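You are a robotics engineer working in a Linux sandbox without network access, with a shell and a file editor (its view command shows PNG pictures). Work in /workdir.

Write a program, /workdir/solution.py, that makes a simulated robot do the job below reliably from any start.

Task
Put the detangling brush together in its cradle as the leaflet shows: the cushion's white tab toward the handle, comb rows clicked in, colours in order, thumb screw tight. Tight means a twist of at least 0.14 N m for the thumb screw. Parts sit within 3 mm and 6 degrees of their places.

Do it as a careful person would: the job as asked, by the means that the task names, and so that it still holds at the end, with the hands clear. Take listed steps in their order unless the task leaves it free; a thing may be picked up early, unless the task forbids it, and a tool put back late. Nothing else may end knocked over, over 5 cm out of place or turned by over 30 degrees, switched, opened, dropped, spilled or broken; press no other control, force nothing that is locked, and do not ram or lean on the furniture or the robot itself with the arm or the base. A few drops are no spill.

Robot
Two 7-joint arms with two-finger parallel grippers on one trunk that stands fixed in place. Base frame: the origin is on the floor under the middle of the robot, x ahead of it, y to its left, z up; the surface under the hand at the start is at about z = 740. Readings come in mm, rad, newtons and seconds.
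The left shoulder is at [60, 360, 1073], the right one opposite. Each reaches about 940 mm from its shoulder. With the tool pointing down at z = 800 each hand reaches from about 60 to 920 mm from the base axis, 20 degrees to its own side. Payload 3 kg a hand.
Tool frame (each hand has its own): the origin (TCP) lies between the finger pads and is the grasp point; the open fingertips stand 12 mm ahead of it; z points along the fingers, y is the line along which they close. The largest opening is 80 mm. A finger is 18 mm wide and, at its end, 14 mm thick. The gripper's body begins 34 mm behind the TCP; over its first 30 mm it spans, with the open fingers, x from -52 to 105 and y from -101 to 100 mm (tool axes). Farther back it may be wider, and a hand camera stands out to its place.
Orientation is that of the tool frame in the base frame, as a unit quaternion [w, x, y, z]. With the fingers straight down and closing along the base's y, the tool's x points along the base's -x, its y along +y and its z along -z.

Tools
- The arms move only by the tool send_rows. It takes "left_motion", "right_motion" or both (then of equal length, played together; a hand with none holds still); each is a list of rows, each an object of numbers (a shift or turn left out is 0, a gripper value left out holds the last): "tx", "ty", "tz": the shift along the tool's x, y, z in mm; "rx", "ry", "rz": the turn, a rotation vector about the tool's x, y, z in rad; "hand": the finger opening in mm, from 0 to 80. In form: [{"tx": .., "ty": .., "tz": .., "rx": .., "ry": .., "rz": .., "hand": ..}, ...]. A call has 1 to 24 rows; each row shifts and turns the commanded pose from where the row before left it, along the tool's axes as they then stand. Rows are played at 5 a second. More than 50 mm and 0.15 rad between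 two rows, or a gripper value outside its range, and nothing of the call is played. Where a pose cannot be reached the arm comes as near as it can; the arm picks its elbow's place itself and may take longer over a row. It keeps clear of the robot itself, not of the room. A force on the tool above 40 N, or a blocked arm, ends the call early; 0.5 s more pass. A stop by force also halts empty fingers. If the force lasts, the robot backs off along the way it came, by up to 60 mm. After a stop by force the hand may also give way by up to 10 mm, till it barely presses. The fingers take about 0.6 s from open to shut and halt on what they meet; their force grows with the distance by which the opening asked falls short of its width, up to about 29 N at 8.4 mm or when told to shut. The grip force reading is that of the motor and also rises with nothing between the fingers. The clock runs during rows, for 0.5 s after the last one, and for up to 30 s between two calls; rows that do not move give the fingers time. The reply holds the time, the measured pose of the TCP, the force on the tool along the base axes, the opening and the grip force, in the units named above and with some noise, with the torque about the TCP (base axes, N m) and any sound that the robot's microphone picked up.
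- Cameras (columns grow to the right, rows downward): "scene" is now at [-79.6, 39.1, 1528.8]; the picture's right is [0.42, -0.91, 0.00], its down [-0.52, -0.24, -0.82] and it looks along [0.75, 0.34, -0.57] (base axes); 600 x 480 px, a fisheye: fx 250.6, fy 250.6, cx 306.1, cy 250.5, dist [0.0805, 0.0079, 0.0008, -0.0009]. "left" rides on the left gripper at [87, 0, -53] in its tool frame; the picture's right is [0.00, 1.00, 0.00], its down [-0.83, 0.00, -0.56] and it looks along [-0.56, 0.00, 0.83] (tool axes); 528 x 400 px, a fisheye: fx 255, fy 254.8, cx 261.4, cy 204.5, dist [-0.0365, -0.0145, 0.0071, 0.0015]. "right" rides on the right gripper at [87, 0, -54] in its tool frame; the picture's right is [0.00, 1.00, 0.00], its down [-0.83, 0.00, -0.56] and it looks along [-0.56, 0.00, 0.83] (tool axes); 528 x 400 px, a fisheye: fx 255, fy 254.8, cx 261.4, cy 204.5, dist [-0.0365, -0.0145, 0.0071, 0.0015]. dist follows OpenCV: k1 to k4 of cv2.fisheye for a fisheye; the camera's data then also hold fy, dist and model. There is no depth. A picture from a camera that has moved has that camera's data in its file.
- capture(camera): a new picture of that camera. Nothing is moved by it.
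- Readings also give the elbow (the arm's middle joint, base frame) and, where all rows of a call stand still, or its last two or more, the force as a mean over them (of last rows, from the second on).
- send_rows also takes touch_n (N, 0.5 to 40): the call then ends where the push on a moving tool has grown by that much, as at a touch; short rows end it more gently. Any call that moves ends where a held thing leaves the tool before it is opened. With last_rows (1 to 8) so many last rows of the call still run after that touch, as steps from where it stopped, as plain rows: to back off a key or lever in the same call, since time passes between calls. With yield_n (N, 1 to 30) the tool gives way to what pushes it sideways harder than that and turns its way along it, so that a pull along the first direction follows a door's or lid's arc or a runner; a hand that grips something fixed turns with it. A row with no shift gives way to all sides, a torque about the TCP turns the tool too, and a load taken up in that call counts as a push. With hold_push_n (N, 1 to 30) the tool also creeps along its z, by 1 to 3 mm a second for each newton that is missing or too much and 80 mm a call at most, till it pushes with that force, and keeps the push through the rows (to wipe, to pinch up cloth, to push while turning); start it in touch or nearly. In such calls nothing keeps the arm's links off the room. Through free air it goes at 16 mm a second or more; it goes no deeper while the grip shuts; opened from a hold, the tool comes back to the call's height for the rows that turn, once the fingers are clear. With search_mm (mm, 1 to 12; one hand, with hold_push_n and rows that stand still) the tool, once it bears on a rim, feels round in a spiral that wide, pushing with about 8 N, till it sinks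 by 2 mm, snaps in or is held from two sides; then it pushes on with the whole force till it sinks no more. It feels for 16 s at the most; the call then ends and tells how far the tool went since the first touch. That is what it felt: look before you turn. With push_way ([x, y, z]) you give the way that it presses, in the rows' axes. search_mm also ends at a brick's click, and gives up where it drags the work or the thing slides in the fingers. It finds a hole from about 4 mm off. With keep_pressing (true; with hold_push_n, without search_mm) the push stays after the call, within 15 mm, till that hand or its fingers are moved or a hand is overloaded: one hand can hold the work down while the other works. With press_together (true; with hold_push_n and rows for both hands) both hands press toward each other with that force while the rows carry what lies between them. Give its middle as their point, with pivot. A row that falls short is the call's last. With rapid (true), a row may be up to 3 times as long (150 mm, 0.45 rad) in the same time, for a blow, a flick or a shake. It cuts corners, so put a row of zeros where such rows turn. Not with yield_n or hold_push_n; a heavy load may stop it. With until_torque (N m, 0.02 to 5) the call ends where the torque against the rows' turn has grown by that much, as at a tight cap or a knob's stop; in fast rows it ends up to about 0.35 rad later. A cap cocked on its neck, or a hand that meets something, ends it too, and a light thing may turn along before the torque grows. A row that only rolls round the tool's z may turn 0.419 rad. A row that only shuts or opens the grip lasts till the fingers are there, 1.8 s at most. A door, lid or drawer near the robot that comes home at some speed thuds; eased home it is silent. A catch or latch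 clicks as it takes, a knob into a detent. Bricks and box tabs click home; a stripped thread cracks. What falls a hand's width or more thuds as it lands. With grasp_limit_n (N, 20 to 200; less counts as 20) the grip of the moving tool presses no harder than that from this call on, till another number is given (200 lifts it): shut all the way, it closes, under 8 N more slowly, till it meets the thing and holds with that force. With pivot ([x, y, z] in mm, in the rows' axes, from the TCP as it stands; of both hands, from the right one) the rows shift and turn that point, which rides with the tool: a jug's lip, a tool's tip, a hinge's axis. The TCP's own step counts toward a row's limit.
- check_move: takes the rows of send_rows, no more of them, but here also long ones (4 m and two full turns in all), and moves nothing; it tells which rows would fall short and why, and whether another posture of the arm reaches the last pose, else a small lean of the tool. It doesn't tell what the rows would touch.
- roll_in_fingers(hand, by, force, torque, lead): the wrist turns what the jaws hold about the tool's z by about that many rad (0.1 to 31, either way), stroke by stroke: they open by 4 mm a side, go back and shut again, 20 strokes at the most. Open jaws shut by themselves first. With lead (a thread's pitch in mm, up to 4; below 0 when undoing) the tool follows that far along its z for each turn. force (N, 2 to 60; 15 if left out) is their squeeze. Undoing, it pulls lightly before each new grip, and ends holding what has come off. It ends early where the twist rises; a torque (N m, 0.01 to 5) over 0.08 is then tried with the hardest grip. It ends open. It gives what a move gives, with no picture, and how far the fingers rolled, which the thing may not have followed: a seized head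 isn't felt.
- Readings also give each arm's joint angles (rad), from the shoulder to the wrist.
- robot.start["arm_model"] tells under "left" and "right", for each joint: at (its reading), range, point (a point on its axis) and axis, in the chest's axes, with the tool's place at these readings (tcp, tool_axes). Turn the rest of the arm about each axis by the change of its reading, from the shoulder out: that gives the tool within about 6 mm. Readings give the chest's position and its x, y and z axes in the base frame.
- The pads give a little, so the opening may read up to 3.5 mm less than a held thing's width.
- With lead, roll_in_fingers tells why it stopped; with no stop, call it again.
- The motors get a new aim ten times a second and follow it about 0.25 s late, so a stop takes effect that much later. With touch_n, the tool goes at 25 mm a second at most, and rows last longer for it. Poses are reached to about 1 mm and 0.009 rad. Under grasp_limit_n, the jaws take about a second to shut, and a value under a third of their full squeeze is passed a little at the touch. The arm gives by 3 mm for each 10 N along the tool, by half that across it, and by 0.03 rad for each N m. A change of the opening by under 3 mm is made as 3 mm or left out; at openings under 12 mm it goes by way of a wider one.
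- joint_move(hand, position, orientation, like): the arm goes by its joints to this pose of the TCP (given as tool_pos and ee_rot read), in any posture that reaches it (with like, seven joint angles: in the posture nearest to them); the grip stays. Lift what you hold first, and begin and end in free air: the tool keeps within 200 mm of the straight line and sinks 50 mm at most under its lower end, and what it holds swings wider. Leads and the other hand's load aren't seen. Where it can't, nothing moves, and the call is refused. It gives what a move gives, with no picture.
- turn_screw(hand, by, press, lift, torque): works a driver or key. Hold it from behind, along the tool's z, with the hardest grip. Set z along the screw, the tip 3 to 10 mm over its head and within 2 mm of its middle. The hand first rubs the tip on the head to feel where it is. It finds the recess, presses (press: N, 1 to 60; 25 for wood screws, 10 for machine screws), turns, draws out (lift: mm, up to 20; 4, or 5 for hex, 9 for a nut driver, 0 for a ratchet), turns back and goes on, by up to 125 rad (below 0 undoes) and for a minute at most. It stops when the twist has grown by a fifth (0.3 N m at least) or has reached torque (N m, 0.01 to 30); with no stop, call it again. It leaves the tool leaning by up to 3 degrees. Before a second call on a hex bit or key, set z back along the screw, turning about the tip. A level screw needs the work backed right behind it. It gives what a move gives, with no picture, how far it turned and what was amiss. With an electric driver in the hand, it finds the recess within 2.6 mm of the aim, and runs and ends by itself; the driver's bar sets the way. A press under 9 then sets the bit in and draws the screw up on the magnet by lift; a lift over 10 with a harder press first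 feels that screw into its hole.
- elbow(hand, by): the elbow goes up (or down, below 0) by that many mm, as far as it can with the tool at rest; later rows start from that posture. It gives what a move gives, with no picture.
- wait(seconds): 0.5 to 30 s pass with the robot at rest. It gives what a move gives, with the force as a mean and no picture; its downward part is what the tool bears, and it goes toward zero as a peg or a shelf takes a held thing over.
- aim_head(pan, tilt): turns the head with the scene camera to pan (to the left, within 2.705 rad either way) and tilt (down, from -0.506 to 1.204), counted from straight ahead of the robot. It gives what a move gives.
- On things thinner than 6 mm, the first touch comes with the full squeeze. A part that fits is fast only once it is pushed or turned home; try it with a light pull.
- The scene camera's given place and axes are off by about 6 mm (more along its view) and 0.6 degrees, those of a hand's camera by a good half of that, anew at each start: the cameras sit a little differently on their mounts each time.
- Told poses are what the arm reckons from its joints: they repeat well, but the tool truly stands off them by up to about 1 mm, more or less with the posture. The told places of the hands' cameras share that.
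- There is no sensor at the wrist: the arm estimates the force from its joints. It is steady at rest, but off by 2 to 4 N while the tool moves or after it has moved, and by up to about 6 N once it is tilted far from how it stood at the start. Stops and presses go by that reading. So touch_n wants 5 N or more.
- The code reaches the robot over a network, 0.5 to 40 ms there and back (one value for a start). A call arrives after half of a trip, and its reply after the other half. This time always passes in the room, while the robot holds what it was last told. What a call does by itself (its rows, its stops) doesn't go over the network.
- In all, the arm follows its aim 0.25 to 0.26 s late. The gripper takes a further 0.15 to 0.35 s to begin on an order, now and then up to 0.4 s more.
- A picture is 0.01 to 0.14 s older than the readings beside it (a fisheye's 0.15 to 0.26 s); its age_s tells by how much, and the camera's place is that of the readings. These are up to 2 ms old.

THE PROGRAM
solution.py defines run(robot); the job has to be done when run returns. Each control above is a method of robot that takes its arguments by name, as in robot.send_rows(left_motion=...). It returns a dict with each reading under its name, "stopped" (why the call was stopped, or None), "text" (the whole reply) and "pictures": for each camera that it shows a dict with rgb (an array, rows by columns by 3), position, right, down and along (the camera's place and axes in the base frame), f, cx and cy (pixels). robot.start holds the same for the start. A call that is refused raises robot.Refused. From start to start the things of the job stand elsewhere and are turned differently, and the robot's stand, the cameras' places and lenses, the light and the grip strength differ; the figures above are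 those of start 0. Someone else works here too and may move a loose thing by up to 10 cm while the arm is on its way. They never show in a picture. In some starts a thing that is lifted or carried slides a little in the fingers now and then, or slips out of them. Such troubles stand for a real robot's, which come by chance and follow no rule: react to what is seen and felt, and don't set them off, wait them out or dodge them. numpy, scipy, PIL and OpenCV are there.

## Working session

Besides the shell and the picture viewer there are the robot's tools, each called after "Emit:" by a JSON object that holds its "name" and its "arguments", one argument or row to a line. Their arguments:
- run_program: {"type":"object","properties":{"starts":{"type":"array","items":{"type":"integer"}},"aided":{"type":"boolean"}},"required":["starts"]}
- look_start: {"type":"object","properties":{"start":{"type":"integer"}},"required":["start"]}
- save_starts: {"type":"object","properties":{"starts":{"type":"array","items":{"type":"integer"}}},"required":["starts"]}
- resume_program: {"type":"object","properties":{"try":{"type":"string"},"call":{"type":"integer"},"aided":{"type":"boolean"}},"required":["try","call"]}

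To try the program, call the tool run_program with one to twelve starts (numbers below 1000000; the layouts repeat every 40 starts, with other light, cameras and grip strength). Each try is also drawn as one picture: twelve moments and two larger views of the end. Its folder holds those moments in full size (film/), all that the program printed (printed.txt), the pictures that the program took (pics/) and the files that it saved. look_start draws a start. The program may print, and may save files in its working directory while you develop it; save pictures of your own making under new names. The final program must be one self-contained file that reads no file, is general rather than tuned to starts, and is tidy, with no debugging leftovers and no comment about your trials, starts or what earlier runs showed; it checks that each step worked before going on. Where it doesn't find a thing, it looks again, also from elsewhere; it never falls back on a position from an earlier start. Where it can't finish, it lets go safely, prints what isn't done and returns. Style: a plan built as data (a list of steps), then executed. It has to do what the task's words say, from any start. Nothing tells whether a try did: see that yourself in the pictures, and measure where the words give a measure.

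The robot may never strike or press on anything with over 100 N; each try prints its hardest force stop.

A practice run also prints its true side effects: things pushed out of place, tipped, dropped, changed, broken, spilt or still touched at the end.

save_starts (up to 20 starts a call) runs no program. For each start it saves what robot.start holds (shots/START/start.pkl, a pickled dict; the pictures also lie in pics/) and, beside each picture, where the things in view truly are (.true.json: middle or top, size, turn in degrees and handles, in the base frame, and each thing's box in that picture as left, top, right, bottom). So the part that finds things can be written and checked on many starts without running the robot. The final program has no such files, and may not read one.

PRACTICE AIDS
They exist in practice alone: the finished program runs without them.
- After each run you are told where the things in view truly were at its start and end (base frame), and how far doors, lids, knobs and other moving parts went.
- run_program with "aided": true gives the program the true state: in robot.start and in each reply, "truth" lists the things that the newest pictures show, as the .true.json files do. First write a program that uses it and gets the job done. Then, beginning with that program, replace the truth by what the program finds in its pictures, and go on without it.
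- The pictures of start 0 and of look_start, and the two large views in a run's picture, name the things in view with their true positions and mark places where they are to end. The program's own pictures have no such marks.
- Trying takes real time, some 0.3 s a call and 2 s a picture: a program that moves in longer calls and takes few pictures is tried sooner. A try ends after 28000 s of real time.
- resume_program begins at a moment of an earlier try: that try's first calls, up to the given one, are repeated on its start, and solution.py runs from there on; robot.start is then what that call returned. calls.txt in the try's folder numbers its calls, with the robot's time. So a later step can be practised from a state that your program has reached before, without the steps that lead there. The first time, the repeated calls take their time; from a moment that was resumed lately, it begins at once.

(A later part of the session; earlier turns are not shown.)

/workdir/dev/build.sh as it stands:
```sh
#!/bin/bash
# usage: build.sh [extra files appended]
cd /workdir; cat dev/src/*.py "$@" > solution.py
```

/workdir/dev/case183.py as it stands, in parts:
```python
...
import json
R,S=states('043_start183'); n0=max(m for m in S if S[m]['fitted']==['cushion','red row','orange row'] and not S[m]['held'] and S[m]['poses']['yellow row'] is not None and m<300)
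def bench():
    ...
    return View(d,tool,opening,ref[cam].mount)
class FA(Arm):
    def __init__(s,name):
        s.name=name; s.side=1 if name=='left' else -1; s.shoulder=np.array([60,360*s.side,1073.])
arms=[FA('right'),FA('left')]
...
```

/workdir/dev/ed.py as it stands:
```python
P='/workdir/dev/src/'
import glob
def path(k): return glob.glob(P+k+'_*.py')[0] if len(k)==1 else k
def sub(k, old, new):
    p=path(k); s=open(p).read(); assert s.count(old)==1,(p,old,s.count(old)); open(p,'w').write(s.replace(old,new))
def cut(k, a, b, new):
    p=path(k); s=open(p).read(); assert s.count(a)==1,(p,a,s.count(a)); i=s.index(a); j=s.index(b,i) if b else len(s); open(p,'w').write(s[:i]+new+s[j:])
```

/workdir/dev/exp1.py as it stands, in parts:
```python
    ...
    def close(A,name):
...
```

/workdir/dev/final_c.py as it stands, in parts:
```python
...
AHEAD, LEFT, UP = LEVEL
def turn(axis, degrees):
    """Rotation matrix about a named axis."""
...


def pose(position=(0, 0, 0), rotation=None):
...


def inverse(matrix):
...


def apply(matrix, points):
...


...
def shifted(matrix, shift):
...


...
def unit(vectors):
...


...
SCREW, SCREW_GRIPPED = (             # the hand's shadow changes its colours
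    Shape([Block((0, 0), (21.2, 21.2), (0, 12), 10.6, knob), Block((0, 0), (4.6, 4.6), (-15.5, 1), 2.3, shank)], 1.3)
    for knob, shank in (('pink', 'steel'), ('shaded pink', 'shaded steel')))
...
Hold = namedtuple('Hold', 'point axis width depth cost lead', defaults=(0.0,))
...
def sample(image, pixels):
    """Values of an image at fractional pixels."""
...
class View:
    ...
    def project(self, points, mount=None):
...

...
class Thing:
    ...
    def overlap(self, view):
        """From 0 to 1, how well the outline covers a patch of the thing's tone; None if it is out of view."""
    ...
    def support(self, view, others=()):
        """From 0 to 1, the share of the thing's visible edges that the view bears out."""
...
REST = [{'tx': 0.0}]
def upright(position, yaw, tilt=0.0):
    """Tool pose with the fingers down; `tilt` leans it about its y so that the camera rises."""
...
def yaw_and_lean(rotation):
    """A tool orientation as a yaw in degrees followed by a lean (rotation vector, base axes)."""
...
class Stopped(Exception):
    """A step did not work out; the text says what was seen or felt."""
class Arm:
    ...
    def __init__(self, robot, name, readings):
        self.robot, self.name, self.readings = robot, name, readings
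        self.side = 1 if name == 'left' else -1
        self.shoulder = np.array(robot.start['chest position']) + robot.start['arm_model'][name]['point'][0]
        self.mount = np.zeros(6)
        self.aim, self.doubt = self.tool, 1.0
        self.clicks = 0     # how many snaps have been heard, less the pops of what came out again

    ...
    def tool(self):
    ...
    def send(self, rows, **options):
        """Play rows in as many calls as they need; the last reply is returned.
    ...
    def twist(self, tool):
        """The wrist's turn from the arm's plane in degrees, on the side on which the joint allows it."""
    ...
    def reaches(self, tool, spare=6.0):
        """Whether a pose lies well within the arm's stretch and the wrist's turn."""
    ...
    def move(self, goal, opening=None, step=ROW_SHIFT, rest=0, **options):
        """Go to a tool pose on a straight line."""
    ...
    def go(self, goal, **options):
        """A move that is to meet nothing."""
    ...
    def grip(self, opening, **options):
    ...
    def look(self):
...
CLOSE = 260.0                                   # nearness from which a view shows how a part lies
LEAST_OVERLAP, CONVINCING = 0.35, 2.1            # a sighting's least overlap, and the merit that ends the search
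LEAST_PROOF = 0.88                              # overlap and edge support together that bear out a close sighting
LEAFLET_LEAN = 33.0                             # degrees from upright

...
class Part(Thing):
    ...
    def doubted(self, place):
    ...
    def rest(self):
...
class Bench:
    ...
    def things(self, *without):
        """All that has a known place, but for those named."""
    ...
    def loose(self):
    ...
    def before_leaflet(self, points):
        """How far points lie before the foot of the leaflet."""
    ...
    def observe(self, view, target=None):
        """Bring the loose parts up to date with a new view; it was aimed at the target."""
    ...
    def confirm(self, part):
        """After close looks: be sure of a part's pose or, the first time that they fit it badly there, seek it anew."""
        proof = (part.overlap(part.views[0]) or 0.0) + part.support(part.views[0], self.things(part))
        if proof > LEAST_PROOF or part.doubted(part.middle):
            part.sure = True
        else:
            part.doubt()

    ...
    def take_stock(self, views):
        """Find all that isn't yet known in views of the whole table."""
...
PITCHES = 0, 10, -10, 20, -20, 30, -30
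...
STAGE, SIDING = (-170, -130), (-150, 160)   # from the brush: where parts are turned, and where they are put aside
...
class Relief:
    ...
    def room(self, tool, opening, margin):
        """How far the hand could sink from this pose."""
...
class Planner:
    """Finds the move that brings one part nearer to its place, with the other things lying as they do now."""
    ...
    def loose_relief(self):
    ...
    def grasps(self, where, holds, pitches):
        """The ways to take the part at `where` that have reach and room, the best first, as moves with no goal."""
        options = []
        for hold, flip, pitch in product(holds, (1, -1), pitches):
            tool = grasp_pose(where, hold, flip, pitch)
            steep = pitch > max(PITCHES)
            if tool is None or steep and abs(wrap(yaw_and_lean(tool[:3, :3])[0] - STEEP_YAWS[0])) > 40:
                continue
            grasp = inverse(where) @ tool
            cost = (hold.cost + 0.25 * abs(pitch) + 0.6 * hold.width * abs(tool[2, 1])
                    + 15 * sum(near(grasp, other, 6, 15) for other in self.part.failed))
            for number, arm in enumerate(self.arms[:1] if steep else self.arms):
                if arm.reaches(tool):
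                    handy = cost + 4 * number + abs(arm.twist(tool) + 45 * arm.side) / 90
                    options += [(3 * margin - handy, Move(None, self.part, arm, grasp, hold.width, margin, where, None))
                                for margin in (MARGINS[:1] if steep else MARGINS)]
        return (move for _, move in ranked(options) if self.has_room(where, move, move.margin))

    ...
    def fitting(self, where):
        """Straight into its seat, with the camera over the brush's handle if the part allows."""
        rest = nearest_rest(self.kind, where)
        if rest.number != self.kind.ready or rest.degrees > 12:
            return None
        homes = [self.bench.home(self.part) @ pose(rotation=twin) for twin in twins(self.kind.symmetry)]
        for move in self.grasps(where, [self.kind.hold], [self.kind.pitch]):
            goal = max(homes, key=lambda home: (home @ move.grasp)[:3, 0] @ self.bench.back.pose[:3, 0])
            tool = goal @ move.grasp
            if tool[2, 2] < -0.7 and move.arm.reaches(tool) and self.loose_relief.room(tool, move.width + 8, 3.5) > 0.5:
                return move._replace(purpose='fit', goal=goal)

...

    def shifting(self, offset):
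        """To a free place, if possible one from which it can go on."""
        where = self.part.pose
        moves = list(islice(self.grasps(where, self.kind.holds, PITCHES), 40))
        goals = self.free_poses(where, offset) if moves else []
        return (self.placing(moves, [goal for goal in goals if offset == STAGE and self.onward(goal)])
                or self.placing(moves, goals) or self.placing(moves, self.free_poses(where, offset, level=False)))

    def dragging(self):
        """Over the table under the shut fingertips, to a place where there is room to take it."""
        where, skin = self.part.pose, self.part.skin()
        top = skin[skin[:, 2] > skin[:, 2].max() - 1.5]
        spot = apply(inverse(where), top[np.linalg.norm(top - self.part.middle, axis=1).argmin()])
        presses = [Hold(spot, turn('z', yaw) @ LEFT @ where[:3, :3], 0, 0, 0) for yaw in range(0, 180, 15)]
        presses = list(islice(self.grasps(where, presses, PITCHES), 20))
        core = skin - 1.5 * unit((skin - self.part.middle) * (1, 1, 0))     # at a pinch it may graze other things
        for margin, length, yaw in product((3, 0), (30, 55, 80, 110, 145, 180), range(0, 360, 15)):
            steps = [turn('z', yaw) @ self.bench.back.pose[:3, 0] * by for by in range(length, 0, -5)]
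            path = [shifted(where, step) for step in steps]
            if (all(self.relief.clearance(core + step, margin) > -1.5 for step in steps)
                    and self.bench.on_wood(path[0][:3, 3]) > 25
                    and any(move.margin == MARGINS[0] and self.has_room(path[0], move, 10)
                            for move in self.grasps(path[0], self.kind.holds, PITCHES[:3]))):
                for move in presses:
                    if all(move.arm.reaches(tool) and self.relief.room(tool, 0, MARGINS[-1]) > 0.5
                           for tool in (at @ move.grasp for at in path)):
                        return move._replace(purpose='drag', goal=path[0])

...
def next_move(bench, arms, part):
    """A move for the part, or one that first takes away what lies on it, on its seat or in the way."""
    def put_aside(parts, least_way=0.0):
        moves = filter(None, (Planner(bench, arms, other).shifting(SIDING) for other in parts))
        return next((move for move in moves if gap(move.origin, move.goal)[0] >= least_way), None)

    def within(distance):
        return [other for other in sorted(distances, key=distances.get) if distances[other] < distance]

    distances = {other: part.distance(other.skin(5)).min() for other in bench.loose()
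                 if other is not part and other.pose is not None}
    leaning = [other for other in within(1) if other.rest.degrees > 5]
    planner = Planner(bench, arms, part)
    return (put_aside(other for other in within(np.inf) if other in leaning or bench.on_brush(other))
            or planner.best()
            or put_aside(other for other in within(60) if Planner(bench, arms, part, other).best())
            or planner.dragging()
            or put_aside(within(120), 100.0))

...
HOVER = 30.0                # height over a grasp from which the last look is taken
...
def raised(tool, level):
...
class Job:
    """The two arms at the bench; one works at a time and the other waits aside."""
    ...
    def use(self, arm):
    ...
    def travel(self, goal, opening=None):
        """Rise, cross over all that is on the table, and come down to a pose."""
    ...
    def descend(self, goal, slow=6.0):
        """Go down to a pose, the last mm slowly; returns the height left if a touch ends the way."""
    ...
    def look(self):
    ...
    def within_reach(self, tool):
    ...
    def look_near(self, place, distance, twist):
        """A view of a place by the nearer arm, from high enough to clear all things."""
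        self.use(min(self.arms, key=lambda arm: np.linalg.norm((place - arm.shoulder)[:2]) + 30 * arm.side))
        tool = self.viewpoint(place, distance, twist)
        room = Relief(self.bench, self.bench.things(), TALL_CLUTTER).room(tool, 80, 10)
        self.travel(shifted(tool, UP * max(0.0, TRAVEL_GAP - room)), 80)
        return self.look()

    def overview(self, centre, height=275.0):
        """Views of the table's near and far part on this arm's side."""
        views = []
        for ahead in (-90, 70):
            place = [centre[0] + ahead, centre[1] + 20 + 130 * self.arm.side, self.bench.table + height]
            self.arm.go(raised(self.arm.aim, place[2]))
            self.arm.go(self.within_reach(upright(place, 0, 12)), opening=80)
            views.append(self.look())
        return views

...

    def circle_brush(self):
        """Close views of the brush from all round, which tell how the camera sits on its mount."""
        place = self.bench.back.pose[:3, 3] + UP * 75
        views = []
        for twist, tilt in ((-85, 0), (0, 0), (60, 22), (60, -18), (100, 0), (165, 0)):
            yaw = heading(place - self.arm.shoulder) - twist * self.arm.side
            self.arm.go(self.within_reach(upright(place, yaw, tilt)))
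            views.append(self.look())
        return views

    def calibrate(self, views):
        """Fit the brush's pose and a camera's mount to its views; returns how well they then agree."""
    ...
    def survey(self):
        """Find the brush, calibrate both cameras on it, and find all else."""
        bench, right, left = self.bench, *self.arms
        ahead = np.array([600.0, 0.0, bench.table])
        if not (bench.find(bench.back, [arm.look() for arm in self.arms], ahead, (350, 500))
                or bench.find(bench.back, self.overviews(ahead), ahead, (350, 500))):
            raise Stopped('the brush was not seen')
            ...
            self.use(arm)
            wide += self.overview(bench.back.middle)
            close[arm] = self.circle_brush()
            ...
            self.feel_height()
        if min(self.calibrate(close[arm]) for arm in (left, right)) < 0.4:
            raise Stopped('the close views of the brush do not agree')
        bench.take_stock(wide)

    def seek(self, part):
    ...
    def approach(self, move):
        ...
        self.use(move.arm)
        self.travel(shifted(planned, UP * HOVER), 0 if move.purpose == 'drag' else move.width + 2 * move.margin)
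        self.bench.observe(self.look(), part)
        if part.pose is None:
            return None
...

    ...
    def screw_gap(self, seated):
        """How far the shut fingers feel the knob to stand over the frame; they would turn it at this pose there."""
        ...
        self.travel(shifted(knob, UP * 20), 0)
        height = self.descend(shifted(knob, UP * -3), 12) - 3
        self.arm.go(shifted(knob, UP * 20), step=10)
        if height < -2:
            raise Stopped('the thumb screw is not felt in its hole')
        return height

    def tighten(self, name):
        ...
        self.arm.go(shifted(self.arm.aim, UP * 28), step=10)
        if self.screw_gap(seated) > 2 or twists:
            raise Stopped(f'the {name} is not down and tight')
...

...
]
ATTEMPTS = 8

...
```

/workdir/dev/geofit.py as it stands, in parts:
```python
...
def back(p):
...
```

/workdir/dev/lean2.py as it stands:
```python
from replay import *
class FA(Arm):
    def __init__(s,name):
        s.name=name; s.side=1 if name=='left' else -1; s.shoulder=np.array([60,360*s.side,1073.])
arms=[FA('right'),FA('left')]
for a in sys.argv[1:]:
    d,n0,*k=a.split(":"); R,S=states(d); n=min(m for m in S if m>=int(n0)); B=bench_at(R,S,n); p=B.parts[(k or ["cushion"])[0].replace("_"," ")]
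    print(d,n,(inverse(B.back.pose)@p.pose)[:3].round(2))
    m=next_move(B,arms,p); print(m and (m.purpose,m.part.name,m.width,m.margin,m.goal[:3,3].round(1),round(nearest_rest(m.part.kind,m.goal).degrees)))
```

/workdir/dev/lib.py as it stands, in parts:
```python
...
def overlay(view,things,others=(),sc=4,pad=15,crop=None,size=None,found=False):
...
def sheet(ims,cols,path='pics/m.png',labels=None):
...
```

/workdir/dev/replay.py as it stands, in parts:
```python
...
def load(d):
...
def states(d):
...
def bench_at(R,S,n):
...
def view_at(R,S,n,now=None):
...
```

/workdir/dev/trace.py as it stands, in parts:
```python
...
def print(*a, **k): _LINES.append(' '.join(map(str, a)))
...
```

```bash
cd /workdir; cat > /tmp/e1.py <<'E'
from ed import *
# proof
sub('f',"""LEAST_PROOF = 0.88                              # overlap and edge support together that bear out a close sighting
""","""LEAST_PROOF, SCREW_PROOF = 1.25, 0.88           # overlap and edge support together that bear out a close sighting
""")
sub('f',"if proof > LEAST_PROOF or part.doubted(part.middle):","if proof > (SCREW_PROOF if part.shape is SCREW else LEAST_PROOF) or part.doubted(part.middle):")
sub('f',"LEAST_OVERLAP, CONVINCING = 0.35, 2.1            #","LEAST_OVERLAP, CONVINCING = 0.35, 2.1           #")
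# blind arm
sub('e',"""        self.mount = np.zeros(6)
""","""        self.mount, self.sees = np.zeros(6), True       # its camera's correction, and whether its pictures are usable
""")
sub('g',"handy = cost + 4 * number + abs(arm.twist(tool) + 45 * arm.side) / 90","handy = cost + 4 * number + 20 * (not arm.sees) + abs(arm.twist(tool) + 45 * arm.side) / 90")
sub('g',"""            if tool[2, 2] < -0.7 and move.arm.reaches(tool) and self.loose_relief.room(tool, move.width + 8, 3.5) > 0.5:
""","""            if (tool[2, 2] < -0.7 and move.arm.sees and move.arm.reaches(tool)
                    and self.loose_relief.room(tool, move.width + 8, 3.5) > 0.5):
""")
sub('h',"""        self.use(min(self.arms, key=lambda arm: np.linalg.norm((place - arm.shoulder)[:2]) + 30 * arm.side))
""","""        seeing = [arm for arm in self.arms if arm.sees]
        self.use(min(seeing, key=lambda arm: np.linalg.norm((place - arm.shoulder)[:2]) + 30 * arm.side))
""")
cut('h',"    def overview(self, centre","    def circle_brush",'''    def overview(self, centre, side, height=275.0):
        """Views of the table's near and far part on one side."""
        views = []
        for ahead in (-90, 70):
            place = [centre[0] + ahead, centre[1] + 20 + 130 * side, self.bench.table + height]
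            self.arm.go(raised(self.arm.aim, place[2]))
            self.arm.go(self.within_reach(upright(place, 0, 12)), opening=80)
            views.append(self.look())
        return views

    def overviews(self, centre, height=275.0):
        views = []
        for arm in reversed(self.arms):
            self.use(arm if arm.sees else self.arms[0])
            views += self.overview(centre, arm.side, height)
        return views

''')
sub('h',"wide += self.overview(bench.back.middle)","wide += self.overview(bench.back.middle, arm.side)")
sub('h',"""        if min(self.calibrate(close[arm]) for arm in (left, right)) < 0.4:
            raise Stopped('the close views of the brush do not agree')
        bench.take_stock(wide)
""","""        agreement = {arm: self.calibrate(close[arm]) for arm in (left, right)}
        if agreement[right] < 0.4:
            raise Stopped('the close views of the brush do not agree')
        left.sees = agreement[left] > 0.75 * agreement[right]
        bench.take_stock(wide if left.sees else self.overviews(bench.back.middle))
""")
sub('h',"""        self.travel(shifted(planned, UP * HOVER), 0 if move.purpose == 'drag' else move.width + 2 * move.margin)
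        self.bench.observe(self.look(), part)
""","""        part.sure, part.failed = False, part.failed + [move.grasp]      # in case the hand meets something
        self.travel(shifted(planned, UP * HOVER), 0 if move.purpose == 'drag' else move.width + 2 * move.margin)
        part.sure, part.failed = True, part.failed[:-1]
        if move.arm.sees:
            self.bench.observe(self.look(), part)
""")
# screw gap
sub('h',"""        height = self.descend(shifted(knob, UP * -3), 12) - 3
        self.arm.go(shifted(knob, UP * 20), step=10)
        if height < -2:
""","""        height = self.descend(shifted(knob, UP * -4.5), 13.5) - 4.5
        self.arm.go(shifted(knob, UP * 20), step=10)
        if height < -4:
""")
sub('h',"if self.screw_gap(seated) > 2 or twists:","if self.screw_gap(seated) > 2.5 or twists:")
sub('h',"ATTEMPTS = 8","ATTEMPTS = 12")
# pinches
sub('g','''    def shifting(self, offset):
        """To a free place, if possible one from which it can go on."""
        where = self.part.pose
        moves = list(islice(self.grasps(where, self.kind.holds, PITCHES), 40))
''','''    def shifting(self, offset, holds=None):
        """To a free place, if possible one from which it can go on."""
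        where = self.part.pose
        moves = list(islice(self.grasps(where, holds or self.kind.holds, PITCHES), 40))
''')
sub('g','''    def dragging(self):
''','''    def pinching(self, offset):
        """The same by a level pinch across whatever stands out of the part, for when no usual hold has room."""
        local, skin, holds = inverse(self.part.pose), self.part.skin(), []
        for axes in (turn('z', yaw) for yaw in range(0, 180, 15)):
            points = skin @ axes
            x, y, z = points.T
            for along, tips in product(np.arange(x.min() + 3, x.max(), 5), z.max() - np.arange(2, 16, 1.5)):
                between, passed = ((np.abs(x - along) < half) & (z > tips + over) for half, over in ((8, 1.5), (11, 0)))
                width = np.ptp(y[between]) if between.any() else 0.0
                if 5 < width < 68 and np.ptp(y[passed]) < width + 2:
                    low, high = (points[between & (np.abs(y - end) < 1)].mean(0)
                                 for end in (y[between].min(), y[between].max()))
                    skew = np.degrees(np.arccos(unit(high - low)[1]))
                    bite = min(low[2], high[2], tips + 5) - tips
                    point = apply(local, axes @ (along, (low[1] + high[1]) / 2, tips))
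                    holds += [Hold(point, local[:3, :3] @ axes[:, 1], width, 0, 0.4 * skew - 4 * bite)] * int(skew < 25)
        return self.shifting(offset, holds)

    def dragging(self):
''')
sub('g',"""            or planner.dragging()
""","""            or part.rest.degrees < 12 and planner.dragging()
            or planner.pinching(STAGE)
            or planner.dragging()
""")
E
./py /tmp/e1.py; cat > /tmp/t1.py <<'E'
from case183 import *
import time
FA.sees=True
def test(B,p,label):
    P=Planner(B,arms,p); t=time.time(); got=[]
    f=P.shifting; P.shifting=lambda o,h=None:(got.append(h),f(o,h))[1]
    m=P.pinching(STAGE); t=time.time()-t
    ms=list(islice(P.grasps(p.pose,got[0],PITCHES),400))
    print(label,p.name,'holds',len(got[0]),'feasible',len(ms),'%.1fs'%t,m and (round(m.width,1),m.margin,'tip z %.1f top %.1f'%(apply(p.pose@m.grasp,[0,0,12])[2],p.skin()[:,2].max()),'yaw %.0f lean %.0f'%(yaw_and_lean((p.pose@m.grasp)[:3,:3])[0],np.degrees(np.linalg.norm(yaw_and_lean((p.pose@m.grasp)[:3,:3])[1])))))
    return m
for k in('306','325','380'):
    B=bench()
    for n,w in pickle.load(open(f'/tmp/c183_{k}_right.pkl','rb')).items(): B.parts[n].pose=w
    test(B,B.parts['yellow row'],k)
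for a in sys.argv[1:]:
    d,n0,k=a.split(':'); R2,S2=states(d); n=min(m for m in S2 if m>=int(n0)); B=bench_at(R2,S2,n); test(B,B.parts[k.replace('_',' ')],a)
E
sed -i 's/^class FA(Arm):/class FA(Arm):\n    sees=True/' dev/lean2.py dev/case183.py; for d in 039_start169 037_start149 037_start152 035_start136 025_start49; do grep -B3 -m1 'no room' runs/$d/trace.txt | grep -o '#[0-9]* inspect.*' | tail -1 | cut -c1-120; done;  ./py /tmp/t1.py
```

```text
#251 inspect -> frame [680.3 107.5 744.3] r0/0 ov 0.70 sup 0.71 nv3 err [0.3 0.5 0.3] ttilt 0
#155 inspect -> thumb screw [720.5 -23.5 756.4] r0/2 ov 0.83 sup 0.66 nv3 err [-0.5 -0.5  1.4] ttilt 90
#446 inspect -> thumb screw [781.3 -15.3 750.7] r0/0 ov 0.59 sup 0.49 nv3 err [ 1.3 -0.3 -0.3] ttilt 90
306 yellow row holds 302 feasible 400 2.8s (np.float64(42.3), 5.0, 'tip z 749.1 top 758.6', 'yaw 30 lean 0')
325 yellow row holds 431 feasible 400 5.2s (np.float64(33.7), 5.0, 'tip z 753.8 top 755.8', 'yaw 60 lean 0')
380 yellow row holds 441 feasible 400 5.3s (np.float64(33.7), 5.0, 'tip z 753.7 top 755.7', 'yaw 60 lean 0')
```

```bash
cd /workdir; cat > /tmp/e2.py <<'E'
from ed import *
cut('g',"    def pinching(self, offset):","    def dragging(self):",'''    def pinching(self):
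        """The same by a level pinch across whatever stands out of the part, for when no usual hold has room."""
        local, skin, holds = inverse(self.part.pose), self.part.skin(), []
        for axes in (turn('z', yaw) for yaw in range(0, 180, 15)):
            points = skin @ axes
            x, y, z = points.T
            for along, tips in product(np.arange(x.min() + 3, x.max(), 5), z.max() - np.arange(2, 16, 1.5)):
                between, passed = ((np.abs(x - along) < half) & (z > tips + over) for half, over in ((8, 1.5), (11, 0)))
                width = np.ptp(y[between]) if between.any() else 0.0
                if not 5 < width < 68 or np.ptp(y[passed]) > width + 2:
                    continue
                near_side, far_side = y[between].min(), y[between].max()
                first, second = (points[between & (np.abs(y - side) < 1)] for side in (near_side, far_side))
                skew = np.degrees(np.arccos(unit(second.mean(0) - first.mean(0))[1]))
                bite = min(first[:, 2].max() - tips, second[:, 2].max() - tips, 6)
                if skew < 25:
                    point = apply(local, axes @ (along, (near_side + far_side) / 2, tips))
                    holds.append(Hold(point, local[:3, :3] @ axes[:, 1], width, 0, 0.4 * skew - 4 * bite))
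        return self.shifting(STAGE, holds)

''')
sub('g',"planner.pinching(STAGE)","planner.pinching()")
E
./py /tmp/e2.py; sed -i 's/P.pinching(STAGE)/P.pinching()/' /tmp/t1.py; ./py /tmp/t1.py 039_start169:251:red_row 037_start149:155:cushion 035_start136:234:cushion 025_start49:446:blue_row
cat > dev/stress4.py <<'E'
# ======== dev stress: drop parts into the channel / on the rack / on other parts; force pinches on some ========
_rng = None; _drops = {}; _forced = {}
_pick = Job.pick
def _pick2(j, move, where):
    global _rng
    if _rng is None: _rng = np.random.default_rng(int(abs(j.robot.start['right_tool_pos'][0] * 977 + j.arms[0].mount[0] * 1e4)) + STRESS_SEED)
    name = move.part.name
    _pick(j, move, where)
    was = _forced.pop(name, None)
    if was is not None: print('PICKED after drop', name, 'forced' if was else 'free', 'PINCH' if not any(move.width == h.width for h in move.part.kind.holds) else '')
    if was is None and _drops.get(name, 0) < STRESS.get(name, STRESS['row']):
        b = j.bench; others = [p for p in b.loose() if p.pose is not None and p is not move.part and p.shape is not SCREW and b.before_leaflet(p.middle) > 70]
        for _ in range(30):
            if others and _rng.random() < 0.3: at = others[_rng.integers(len(others))].middle + [*_rng.uniform(-18, 18, 2), 0]
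            else: at = apply(b.back.pose, [_rng.uniform(-50, 110), _rng.uniform(45, 115), 0])
            goal = shifted(where, np.array([*at[:2], b.table + 48]) - apply(where, move.part.shape.box.mean(0))) @ j.held.grasp
            if j.arm.reaches(goal): break
        else: return
        _drops[name] = _drops.get(name, 0) + 1
        j.travel(goal); j.arm.grip(j.held.width + 10); j.arm.send(REST * 3); j.arm.move(shifted(j.arm.aim, UP * 20)); j.arm.grip(0)
        _forced[name] = bool(_rng.random() < FORCE)
        raise Stopped(f'DROPPED at {apply(inverse(b.back.pose), at)[:2].round()}')
Job.pick = _pick2
_next = next_move
def next_move(bench, arms, part):
    if _forced.get(part.name):
        m = Planner(bench, arms, part).pinching()
        if m: print(f'   forced pinch w{m.width:.1f} m{m.margin}'); return m
        print('NO PINCH', part.name)
    return _next(bench, arms, part)
STRESS_SEED = 0; FORCE = 0.6
STRESS = {'cushion': 1, 'row': 1, 'frame': 1, 'thumb screw': 0}
E
dev/build.sh dev/trace.py dev/stress4.py; awk 'length>120' dev/src/*.py
```

```text
306 yellow row holds 302 feasible 400 2.9s (np.float64(42.3), 5.0, 'tip z 749.1 top 758.6', 'yaw 30 lean 0')
325 yellow row holds 431 feasible 400 6.1s (np.float64(41.9), 5.0, 'tip z 749.4 top 755.8', 'yaw 30 lean 10')
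380 yellow row holds 441 feasible 400 6.4s (np.float64(39.3), 3.5, 'tip z 749.3 top 755.7', 'yaw 45 lean 20')
039_start169:251:red_row red row holds 361 feasible 190 7.6s (np.float64(18.4), 5.0, 'tip z 752.9 top 753.4', 'yaw -15 lean 30')
037_start149:155:cushion cushion holds 89 feasible 400 1.4s (np.float64(26.2), 5.0, 'tip z 769.3 top 775.8', 'yaw -30 lean 0')
035_start136:234:cushion cushion holds 424 feasible 400 13.5s (np.float64(45.2), 5.0, 'tip z 765.5 top 773.5', 'yaw 90 lean 0')
025_start49:446:blue_row blue row holds 552 feasible 335 10.8s (np.float64(45.8), 5.0, 'tip z 742.0 top 748.5', 'yaw -180 lean 0')
```

Emit:
{"name": "run_program", "arguments": {
  "starts": [193,183,150,151,153,154,155,156],
  "aided": true
}}

```text
start 193: the program ran to its end; ended at 2953 s after 1637 calls; force stops 0; side effects: none; picture: runs/044_start193/film.png
truly, at the start (base frame, mm): brush cushion middle [509.0, -102.0, 746.0], turned 59.0 degrees; brush frame middle [803.0, 11.0, 744.0], turned 105.0 degrees; red comb row middle [567.0, 1.0, 744.0], turned 57.0 degrees; orange comb row middle [657.0, -385.0, 744.0], turned 19.0 degrees; yellow comb row middle [819.0, -199.0, 744.0], turned 178.0 degrees; green comb row middle [712.0, 40.0, 744.0], turned -122.0 degrees; blue comb row middle [740.0, -373.0, 744.0], turned -64.0 degrees; thumb screw middle [712.0, -313.0, 751.0], turned -108.0 degrees; thumb nut middle [616.0, -472.0, 747.0], turned -90.0 degrees; thumb nut middle [676.0, -472.0, 747.0], turned -90.0 degrees; brush back middle [641.0, -188.0, 755.0], turned -90.0 degrees; mill stand middle [681.0, -602.0, 810.0], turned -90.0 degrees; hair towel middle [752.0, 239.0, 761.0], its own corners [[828.0, 315.0, 743.0], [760.0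, 258.0, 743.0], [613.0, 293.0, 778.0], [716.0, 117.0, 746.0]], 28% lying open; crank middle [773.0, -463.0, 759.0], turned -5.0 degrees
truly, at the end (base frame, mm): brush cushion middle [641.0, -133.0, 763.0], turned -89.0 degrees; brush frame middle [803.0, 11.0, 744.0], turned 105.0 degrees; red comb row middle [640.0, -99.0, 777.0], turned 91.0 degrees; orange comb row middle [769.0, -423.0, 744.0], turned -165.0 degrees; yellow comb row middle [819.0, -199.0, 744.0], turned 178.0 degrees; green comb row middle [712.0, 38.0, 744.0], turned -122.0 degrees; blue comb row middle [739.0, -372.0, 744.0], turned -63.0 degrees; thumb screw middle [712.0, -313.0, 751.0], turned -108.0 degrees; thumb nut middle [616.0, -472.0, 747.0], turned -90.0 degrees; thumb nut middle [676.0, -472.0, 747.0], turned -90.0 degrees
FAILED 17 troubles

start 183: the program ran to its end; ended at 1797 s after 896 calls; force stops 0; side effects: none; picture: runs/044_start183/film.png
truly, at the start (base frame, mm): brush cushion middle [513.0, 195.0, 746.0], turned -40.0 degrees; brush frame middle [673.0, 176.0, 744.0], turned 12.0 degrees; red comb row middle [658.0, -222.0, 744.0], turned -4.0 degrees; orange comb row middle [747.0, 81.0, 747.0], turned 0.0 degrees; yellow comb row middle [776.0, 163.0, 744.0], turned 103.0 degrees; green comb row middle [446.0, -46.0, 744.0], turned 23.0 degrees; blue comb row middle [679.0, 17.0, 745.0], turned 177.0 degrees; thumb screw middle [788.0, 0.0, 751.0], turned -6.0 degrees; thumb nut middle [626.0, -322.0, 747.0], turned -90.0 degrees; thumb nut middle [566.0, -322.0, 747.0], turned -90.0 degrees; crank middle [723.0, -314.0, 759.0], turned -5.0 degrees; brush back middle [591.0, -38.0, 755.0], turned -90.0 degrees; hair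 towel middle [702.0, 389.0, 761.0], its own corners [[778.0, 465.0, 743.0], [710.0, 408.0, 743.0], [563.0, 443.0, 778.0], [666.0, 266.0, 746.0]], 28% lying open; mill stand middle [631.0, -452.0, 810.0], turned -90.0 degrees; bridge bar middle [746.0, -452.0, 745.0], turned -87.0 degrees; leaflet middle [918.0, 19.0, 873.0], turned -89.0 degrees
truly, at the end (base frame, mm): brush cushion middle [591.0, 15.0, 763.0], turned -90.0 degrees; brush frame middle [590.0, 4.0, 766.0], turned -90.0 degrees; red comb row middle [591.0, 49.0, 777.0], turned -90.0 degrees; orange comb row middle [591.0, 33.0, 777.0], turned -90.0 degrees; yellow comb row middle [591.0, 17.0, 777.0], turned 88.0 degrees; green comb row middle [590.0, 1.0, 777.0], turned -90.0 degrees; blue comb row middle [590.0, -15.0, 777.0], turned -90.0 degrees; thumb screw middle [591.0, -46.0, 769.0], turned -98.0 degrees; thumb nut middle [566.0, -322.0, 747.0], turned -90.0 degrees; coarse sieve middle [566.0, -602.0, 753.0], turned -90.0 degrees; mill stand middle [631.0, -452.0, 810.0], turned -90.0 degrees; thumb nut middle [626.0, -322.0, 747.0], turned -90.0 degrees
TIGHT 15 troubles

start 150: the program ran to its end; ended at 1895 s after 965 calls; force stops 0; side effects: none; picture: runs/044_start150/film.png
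truly, at the start (base frame, mm): brush cushion middle [484.0, 56.0, 746.0], turned -90.0 degrees; brush frame middle [576.0, 247.0, 744.0], turned 15.0 degrees; red comb row middle [702.0, 136.0, 745.0], turned 115.0 degrees; orange comb row middle [780.0, 88.0, 744.0], turned 110.0 degrees; yellow comb row middle [733.0, 271.0, 744.0], turned -23.0 degrees; green comb row middle [733.0, -148.0, 744.0], turned -19.0 degrees; blue comb row middle [592.0, -159.0, 744.0], turned -5.0 degrees; thumb screw middle [662.0, 13.0, 751.0], turned 27.0 degrees; thumb nut middle [566.0, -272.0, 747.0], turned -90.0 degrees; thumb nut middle [626.0, -272.0, 747.0], turned -90.0 degrees; crank middle [723.0, -264.0, 759.0], turned -5.0 degrees; brush back middle [591.0, 12.0, 755.0], turned -90.0 degrees; hair towel middle [702.0, 439.0, 761.0], its own corners [[778.0, 515.0, 743.0], [710.0, 458.0, 743.0], [563.0, 493.0, 778.0], [666.0, 316.0, 746.0]], 28% lying open; mill stand middle [631.0, -402.0, 810.0], turned -90.0 degrees; bridge bar middle [746.0, -402.0, 745.0], turned -87.0 degrees
truly, at the end (base frame, mm): brush cushion middle [592.0, 66.0, 763.0], turned -90.0 degrees; brush frame middle [593.0, 56.0, 766.0], turned -90.0 degrees; red comb row middle [592.0, 100.0, 777.0], turned 90.0 degrees; orange comb row middle [592.0, 84.0, 777.0], turned -89.0 degrees; yellow comb row middle [592.0, 68.0, 777.0], turned 91.0 degrees; green comb row middle [592.0, 52.0, 777.0], turned -90.0 degrees; blue comb row middle [592.0, 36.0, 777.0], turned -89.0 degrees; thumb screw middle [592.0, 4.0, 769.0], turned 167.0 degrees; coarse sieve middle [566.0, -552.0, 753.0], turned -90.0 degrees; mill stand middle [631.0, -402.0, 810.0], turned -90.0 degrees; thumb nut middle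 [566.0, -272.0, 747.0], turned -90.0 degrees; fine sieve middle [656.0, -552.0, 753.0], turned -90.0 degrees; thumb nut middle [626.0, -272.0, 747.0], turned -90.0 degrees
TIGHT 14 troubles

start 151: the program ran to its end; ended at 1841 s after 922 calls; force stops 0; side effects: none; picture: runs/044_start151/film.png
truly, at the start (base frame, mm): brush cushion middle [393.0, 85.0, 746.0], turned -30.0 degrees; brush frame middle [717.0, 151.0, 744.0], turned -7.0 degrees; red comb row middle [582.0, -211.0, 744.0], turned 123.0 degrees; orange comb row middle [623.0, 195.0, 744.0], turned -178.0 degrees; yellow comb row middle [762.0, -41.0, 744.0], turned -149.0 degrees; green comb row middle [535.0, 224.0, 744.0], turned 110.0 degrees; blue comb row middle [661.0, -95.0, 744.0], turned -128.0 degrees; thumb screw middle [761.0, -134.0, 751.0], turned -52.0 degrees; thumb nut middle [566.0, -322.0, 747.0], turned -90.0 degrees; thumb nut middle [626.0, -322.0, 747.0], turned -90.0 degrees; mill stand middle [631.0, -452.0, 810.0], turned -90.0 degrees; crank middle [723.0, -313.0, 759.0], turned -5.0 degrees; brush back middle [591.0, -38.0, 755.0], turned -90.0 degrees; bridge bar middle [746.0, -452.0, 745.0], turned -87.0 degrees; hair towel middle [701.0, 389.0, 761.0], its own corners [[778.0, 465.0, 743.0], [710.0, 408.0, 743.0], [563.0, 443.0, 778.0], [666.0, 267.0, 746.0]], 28% lying open; coarse sieve middle [566.0, -602.0, 753.0], turned -90.0 degrees
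truly, at the end (base frame, mm): brush cushion middle [590.0, 15.0, 763.0], turned -90.0 degrees; brush frame middle [590.0, 4.0, 766.0], turned -91.0 degrees; red comb row middle [591.0, 49.0, 777.0], turned -91.0 degrees; orange comb row middle [591.0, 33.0, 777.0], turned 89.0 degrees; yellow comb row middle [590.0, 17.0, 777.0], turned -91.0 degrees; green comb row middle [590.0, 1.0, 777.0], turned -90.0 degrees; blue comb row middle [590.0, -15.0, 777.0], turned -91.0 degrees; thumb screw middle [591.0, -46.0, 769.0], turned -122.0 degrees; thumb nut middle [566.0, -322.0, 747.0], turned -90.0 degrees; coarse sieve middle [566.0, -602.0, 753.0], turned -90.0 degrees; mill stand middle [631.0, -452.0, 810.0], turned -90.0 degrees; thumb nut middle [626.0, -322.0, 747.0], turned -90.0 degrees
TIGHT 14 troubles

start 153: the program ran to its end; ended at 1747 s after 892 calls; force stops 0; side effects: none; picture: runs/044_start153/film.png
truly, at the start (base frame, mm): brush cushion middle [509.0, -102.0, 746.0], turned 59.0 degrees; brush frame middle [803.0, 11.0, 744.0], turned 105.0 degrees; red comb row middle [567.0, 1.0, 744.0], turned 57.0 degrees; orange comb row middle [657.0, -385.0, 744.0], turned 19.0 degrees; yellow comb row middle [819.0, -199.0, 744.0], turned 178.0 degrees; green comb row middle [712.0, 40.0, 744.0], turned -122.0 degrees; blue comb row middle [740.0, -373.0, 744.0], turned -64.0 degrees; thumb screw middle [712.0, -313.0, 751.0], turned -108.0 degrees; thumb nut middle [616.0, -472.0, 747.0], turned -90.0 degrees; thumb nut middle [676.0, -472.0, 747.0], turned -90.0 degrees; brush back middle [641.0, -188.0, 755.0], turned -90.0 degrees; crank middle [773.0, -463.0, 759.0], turned -5.0 degrees; mill stand middle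 [681.0, -602.0, 810.0], turned -90.0 degrees; hair towel middle [752.0, 239.0, 761.0], its own corners [[828.0, 315.0, 743.0], [760.0, 258.0, 743.0], [613.0, 293.0, 778.0], [716.0, 117.0, 746.0]], 28% lying open
truly, at the end (base frame, mm): brush cushion middle [642.0, -133.0, 763.0], turned -90.0 degrees; brush frame middle [643.0, -143.0, 766.0], turned -90.0 degrees; red comb row middle [642.0, -99.0, 777.0], turned 90.0 degrees; orange comb row middle [642.0, -115.0, 777.0], turned 90.0 degrees; yellow comb row middle [642.0, -131.0, 777.0], turned -90.0 degrees; green comb row middle [642.0, -147.0, 777.0], turned -89.0 degrees; blue comb row middle [642.0, -163.0, 777.0], turned 90.0 degrees; thumb screw middle [642.0, -195.0, 769.0], turned -107.0 degrees; thumb nut middle [616.0, -472.0, 747.0], turned -90.0 degrees; thumb nut middle [676.0, -472.0, 747.0], turned -90.0 degrees
TIGHT 15 troubles

start 154: the program ran to its end; ended at 1782 s after 929 calls; force stops 0; side effects: none; picture: runs/044_start154/film.png
truly, at the start (base frame, mm): brush cushion middle [550.0, 178.0, 746.0], turned 162.0 degrees; brush frame middle [729.0, 135.0, 744.0], turned -13.0 degrees; red comb row middle [644.0, 218.0, 744.0], turned -23.0 degrees; orange comb row middle [697.0, -271.0, 744.0], turned 161.0 degrees; yellow comb row middle [816.0, -165.0, 744.0], turned 164.0 degrees; green comb row middle [716.0, 9.0, 744.0], turned -91.0 degrees; blue comb row middle [556.0, -29.0, 744.0], turned 117.0 degrees; thumb screw middle [717.0, -192.0, 751.0], turned -65.0 degrees; brush back middle [641.0, -38.0, 755.0], turned -90.0 degrees; hair towel middle [751.0, 389.0, 761.0], its own corners [[828.0, 465.0, 743.0], [760.0, 408.0, 743.0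], [613.0, 443.0, 778.0], [716.0, 267.0, 746.0]], 28% lying open; thumb nut middle [616.0, -322.0, 747.0], turned -90.0 degrees; thumb nut middle [676.0, -322.0, 747.0], turned -90.0 degrees; crank middle [773.0, -313.0, 759.0], turned -5.0 degrees
truly, at the end (base frame, mm): brush cushion middle [642.0, 17.0, 763.0], turned -90.0 degrees; brush frame middle [642.0, 7.0, 766.0], turned -90.0 degrees; red comb row middle [642.0, 51.0, 777.0], turned -90.0 degrees; orange comb row middle [642.0, 35.0, 777.0], turned -91.0 degrees; yellow comb row middle [642.0, 19.0, 777.0], turned -91.0 degrees; green comb row middle [642.0, 3.0, 777.0], turned -90.0 degrees; blue comb row middle [642.0, -13.0, 777.0], turned -90.0 degrees; thumb screw middle [641.0, -45.0, 769.0], turned -129.0 degrees; thumb nut middle [616.0, -322.0, 747.0], turned -90.0 degrees; coarse sieve middle [616.0, -602.0, 753.0], turned -90.0 degrees; mill stand middle [681.0, -452.0, 810.0], turned -90.0 degrees
TIGHT 15 troubles

start 155: the program ran to its end; ended at 1677 s after 856 calls; force stops 0; side effects: none; picture: runs/044_start155/film.png
truly, at the start (base frame, mm): brush cushion middle [613.0, 184.0, 746.0], turned 87.0 degrees; brush frame middle [795.0, 170.0, 744.0], turned -145.0 degrees; red comb row middle [838.0, -164.0, 744.0], turned -124.0 degrees; orange comb row middle [837.0, -84.0, 744.0], turned -57.0 degrees; yellow comb row middle [687.0, 205.0, 744.0], turned 112.0 degrees; green comb row middle [802.0, 4.0, 745.0], turned -5.0 degrees; blue comb row middle [540.0, 116.0, 744.0], turned 50.0 degrees; thumb screw middle [622.0, -199.0, 751.0], turned 0.0 degrees; brush back middle [641.0, -38.0, 755.0], turned -90.0 degrees; hair towel middle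 [751.0, 389.0, 761.0], its own corners [[828.0, 465.0, 743.0], [760.0, 408.0, 743.0], [613.0, 443.0, 778.0], [716.0, 267.0, 746.0]], 28% lying open; thumb nut middle [616.0, -322.0, 747.0], turned -90.0 degrees; thumb nut middle [676.0, -322.0, 747.0], turned -90.0 degrees; crank middle [773.0, -313.0, 759.0], turned -5.0 degrees
truly, at the end (base frame, mm): brush cushion middle [641.0, 15.0, 763.0], turned -90.0 degrees; brush frame middle [642.0, 5.0, 766.0], turned -90.0 degrees; red comb row middle [641.0, 50.0, 777.0], turned -90.0 degrees; orange comb row middle [641.0, 34.0, 777.0], turned -90.0 degrees; yellow comb row middle [641.0, 18.0, 777.0], turned 90.0 degrees; green comb row middle [641.0, 2.0, 777.0], turned 90.0 degrees; blue comb row middle [641.0, -14.0, 777.0], turned -90.0 degrees; thumb screw middle [641.0, -46.0, 769.0], turned -129.0 degrees; thumb nut middle [616.0, -322.0, 747.0], turned -90.0 degrees; coarse sieve middle [616.0, -602.0, 753.0], turned -90.0 degrees; mill stand middle [681.0, -452.0, 810.0], turned -90.0 degrees
TIGHT 14 troubles

start 156: the program ran to its end; ended at 1770 s after 897 calls; force stops 0; side effects: none; picture: runs/044_start156/film.png
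truly, at the start (base frame, mm): brush cushion middle [440.0, 215.0, 746.0], turned -86.0 degrees; brush frame middle [729.0, 225.0, 744.0], turned 0.0 degrees; red comb row middle [708.0, 160.0, 744.0], turned 83.0 degrees; orange comb row middle [573.0, 225.0, 744.0], turned 173.0 degrees; yellow comb row middle [790.0, -160.0, 744.0], turned -166.0 degrees; green comb row middle [634.0, 227.0, 744.0], turned -132.0 degrees; blue comb row middle [778.0, 111.0, 744.0], turned -73.0 degrees; thumb screw middle [693.0, 26.0, 755.0], turned 71.0 degrees; thumb nut middle [626.0, -272.0, 747.0], turned -90.0 degrees; crank middle [723.0, -263.0, 759.0], turned -5.0 degrees; thumb nut middle [566.0, -272.0, 747.0], turned -90.0 degrees; hair towel middle [701.0, 439.0, 761.0], its own corners [[778.0, 515.0, 743.0], [710.0, 458.0, 743.0], [563.0, 493.0, 778.0], [666.0, 317.0, 746.0]], 28% lying open; brush back middle [591.0, 12.0, 755.0], turned -90.0 degrees; mill stand middle [631.0, -402.0, 810.0], turned -90.0 degrees; bridge bar middle [746.0, -402.0, 745.0], turned -87.0 degrees; leaflet middle [930.0, 69.0, 873.0], turned -89.0 degrees
truly, at the end (base frame, mm): brush cushion middle [591.0, 65.0, 763.0], turned -90.0 degrees; brush frame middle [590.0, 55.0, 766.0], turned -90.0 degrees; red comb row middle [591.0, 99.0, 777.0], turned -89.0 degrees; orange comb row middle [591.0, 83.0, 777.0], turned -91.0 degrees; yellow comb row middle [591.0, 67.0, 777.0], turned 90.0 degrees; green comb row middle [591.0, 51.0, 777.0], turned -91.0 degrees; blue comb row middle [591.0, 35.0, 777.0], turned -89.0 degrees; thumb screw middle [591.0, 4.0, 769.0], turned -128.0 degrees; coarse sieve middle [566.0, -552.0, 753.0], turned -90.0 degrees; mill stand middle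 [631.0, -402.0, 810.0], turned -90.0 degrees; thumb nut middle [566.0, -272.0, 747.0], turned -90.0 degrees; fine sieve middle [656.0, -552.0, 753.0], turned -90.0 degrees; thumb nut middle [626.0, -272.0, 747.0], turned -90.0 degrees
TIGHT 14 troubles
```

```bash
cd /workdir; cat runs/044_*/trace.txt | grep -v '^[# ]' | grep -v -E 'DROPPED|END|together' | sed -E 's/(red|orange|yellow|green|blue)/X/g; s/^[^:]*: //' | cut -c1-110 | sort | uniq -c | sort -rn; echo; grep -v '^[# ]' runs/044_start193/trace.txt | cut -c1-130 | uniq -c; grep -n -A14 'orange comb row in: DROPPED' runs/044_start193/trace.txt | cut -c1-170
```

```text
     18 PICKED after drop X row forced PINCH
     15 PICKED after drop X row free 
     11 the X row did not get to its place
      5 PICKED after drop frame forced PINCH
      5 PICKED after drop cushion free 
      2 the X row has slid in the fingers
      2 PICKED after drop cushion forced PINCH
      1 the right arm was stopped: stopped in row 9 (right hand): the held thing left the tool; the commanded pose is 
      1 the right arm was stopped: stopped in row 5 (right hand): the held thing left the tool; the commanded pose is 
      1 the right arm was stopped: stopped in row 3 (right hand): the held thing left the tool; the commanded pose is 
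      1 the right arm was stopped: stopped in row 21 (right hand): the held thing left the tool; the commanded pose is
      1 the right arm was stopped: stopped in row 2 (right hand): the held thing left the tool; the commanded pose is 
      1 the left arm was stopped: stopped in row 5 (left hand): the force on the tool changed by as much as was asked;
      1 the left arm was stopped: stopped in row 3 (left hand): the held thing left the tool; the commanded pose is no
      1 the left arm was stopped: stopped in row 11 (left hand): the held thing left the tool; the commanded pose is n
      1 the fingers did not close on the X row as expected
      1 click the X comb row in; click the X comb row in; click the X comb row in; click the X comb row in; lay the fr
      1 PICKED after drop frame free 
      1 PICKED after drop X row free PINCH

      1 put the cushion in, tab toward the handle: DROPPED at [-165.   72.]
      1 PICKED after drop cushion forced PINCH
      1 click the red comb row in: DROPPED at [ 29. 112.]
      1 PICKED after drop red row forced PINCH
      1 click the orange comb row in: DROPPED at [251. 105.]
     11 click the orange comb row in: the orange row did not get to its place
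      1 Not done: click the orange comb row in; click the yellow comb row in; click the green comb row in; click the blue comb row in; lay
      1 END calls 1637 t 2953 cpu 991
60:click the orange comb row in: DROPPED at [251. 105.]
61-#266 t450 lay_back op 0.0 held True
62-#271 t457 seek orange row
63-   #274 seek -> orange row [ 771.1 -423.6  744.4] r0/0 ov 0.79 sup 0.83 nv1 err [ 2.1 -0.6  0.4] ttilt 90
64-   #283 inspect -> orange row [ 770.7 -423.5  744.4] r0/0 ov 0.81 sup 0.69 nv3 err [ 1.7 -0.5  0.4] ttilt 90
65-#283 t474 approach shift right w32.5 m5.0 lean 0 orange row [ 770.7 -423.5  744.4] r0/0 ov 0.81 sup 0.69 nv3 err [ 1.7 -0.5  0.4] ttilt 90
66-   #287 approach -> REPLAN orange row LOST true [769.0, -423.0, 744.0]
67-#287 t483 seek orange row
68-   #291 seek -> orange row [ 771.  -423.2  744.4] r0/0 ov 0.86 sup 0.85 nv1 err [ 2.  -0.2  0.4] ttilt 90
69-   #300 inspect -> orange row [ 770.7 -423.3  744.4] r0/0 ov 0.80 sup 0.74 nv2 err [ 1.7 -0.3  0.4] ttilt 90
70-#300 t507 approach shift right w32.5 m5.0 lean 0 orange row [ 770.7 -423.3  744.4] r0/0 ov 0.80 sup 0.74 nv2 err [ 1.7 -0.3  0.4] ttilt 90
71-   #305 approach -> REPLAN orange row LOST true [769.0, -423.0, 744.0]
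72-#305 t516 seek orange row
73-   #309 seek -> orange row [ 771.  -423.4  744.4] r0/0 ov 0.87 sup 0.83 nv1 err [ 2.  -0.4  0.4] ttilt 90
74-   #317 inspect -> orange row [ 770.7 -423.5  744.4] r0/0 ov 0.78 sup 0.73 nv2 err [ 1.7 -0.5  0.4] ttilt 90
```

```bash
cd /workdir; cat > /tmp/t2.py <<'E'
from replay import *
R,S=states('044_start193'); ims=[]
for n in (283,287,305):
    B=bench_at(R,S,n); v=view_at(R,S,n); p=B.parts['orange row']
    px=v.project(apply(p.pose,p.shape.body)); h=sample(v.hsv,px)
    print(n,'ov',p.overlap(v),'sup',p.support(v),'hsv',np.percentile(h,[20,50,80],axis=0).round(2).T.tolist(),'raw wood',np.median(v.lens['rgb'][60:200,200:330].reshape(-1,3),0))
    ims.append(overlay(v,[p],B.things(p),pad=90,size=(480,380)))
sheet(ims,3)
E
./py /tmp/t2.py; grep -c 'REPLAN.*LOST' runs/0[34]*/trace.txt | grep -v ':0'; grep -h 'REPLAN.*LOST' runs/0[234]*/trace.txt | sed -E 's/.*REPLAN (.*) LOST.*/\1/' | sort | uniq -c
```

```text
283 ov 0.8083813786506653 sup 0.65 hsv [[23.46, 24.34, 25.16], [0.7, 0.76, 0.79], [0.53, 0.71, 0.78]] raw wood [162. 134.  94.]
287 ov 0.1753043681383133 sup 0.23461538461538461 hsv [[20.76, 21.72, 24.61], [0.55, 0.61, 0.73], [0.41, 0.59, 0.67]] raw wood [137. 120.  79.]
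305 ov 0.2063632309436798 sup 0.26153846153846155 hsv [[21.33, 22.17, 24.51], [0.55, 0.61, 0.71], [0.43, 0.6, 0.68]] raw wood [145. 127.  83.]
runs/039_start166/trace.txt:2
runs/040_start168/trace.txt:1
runs/044_start193/trace.txt:77
      2 frame
     77 orange row
      2 thumb screw
```

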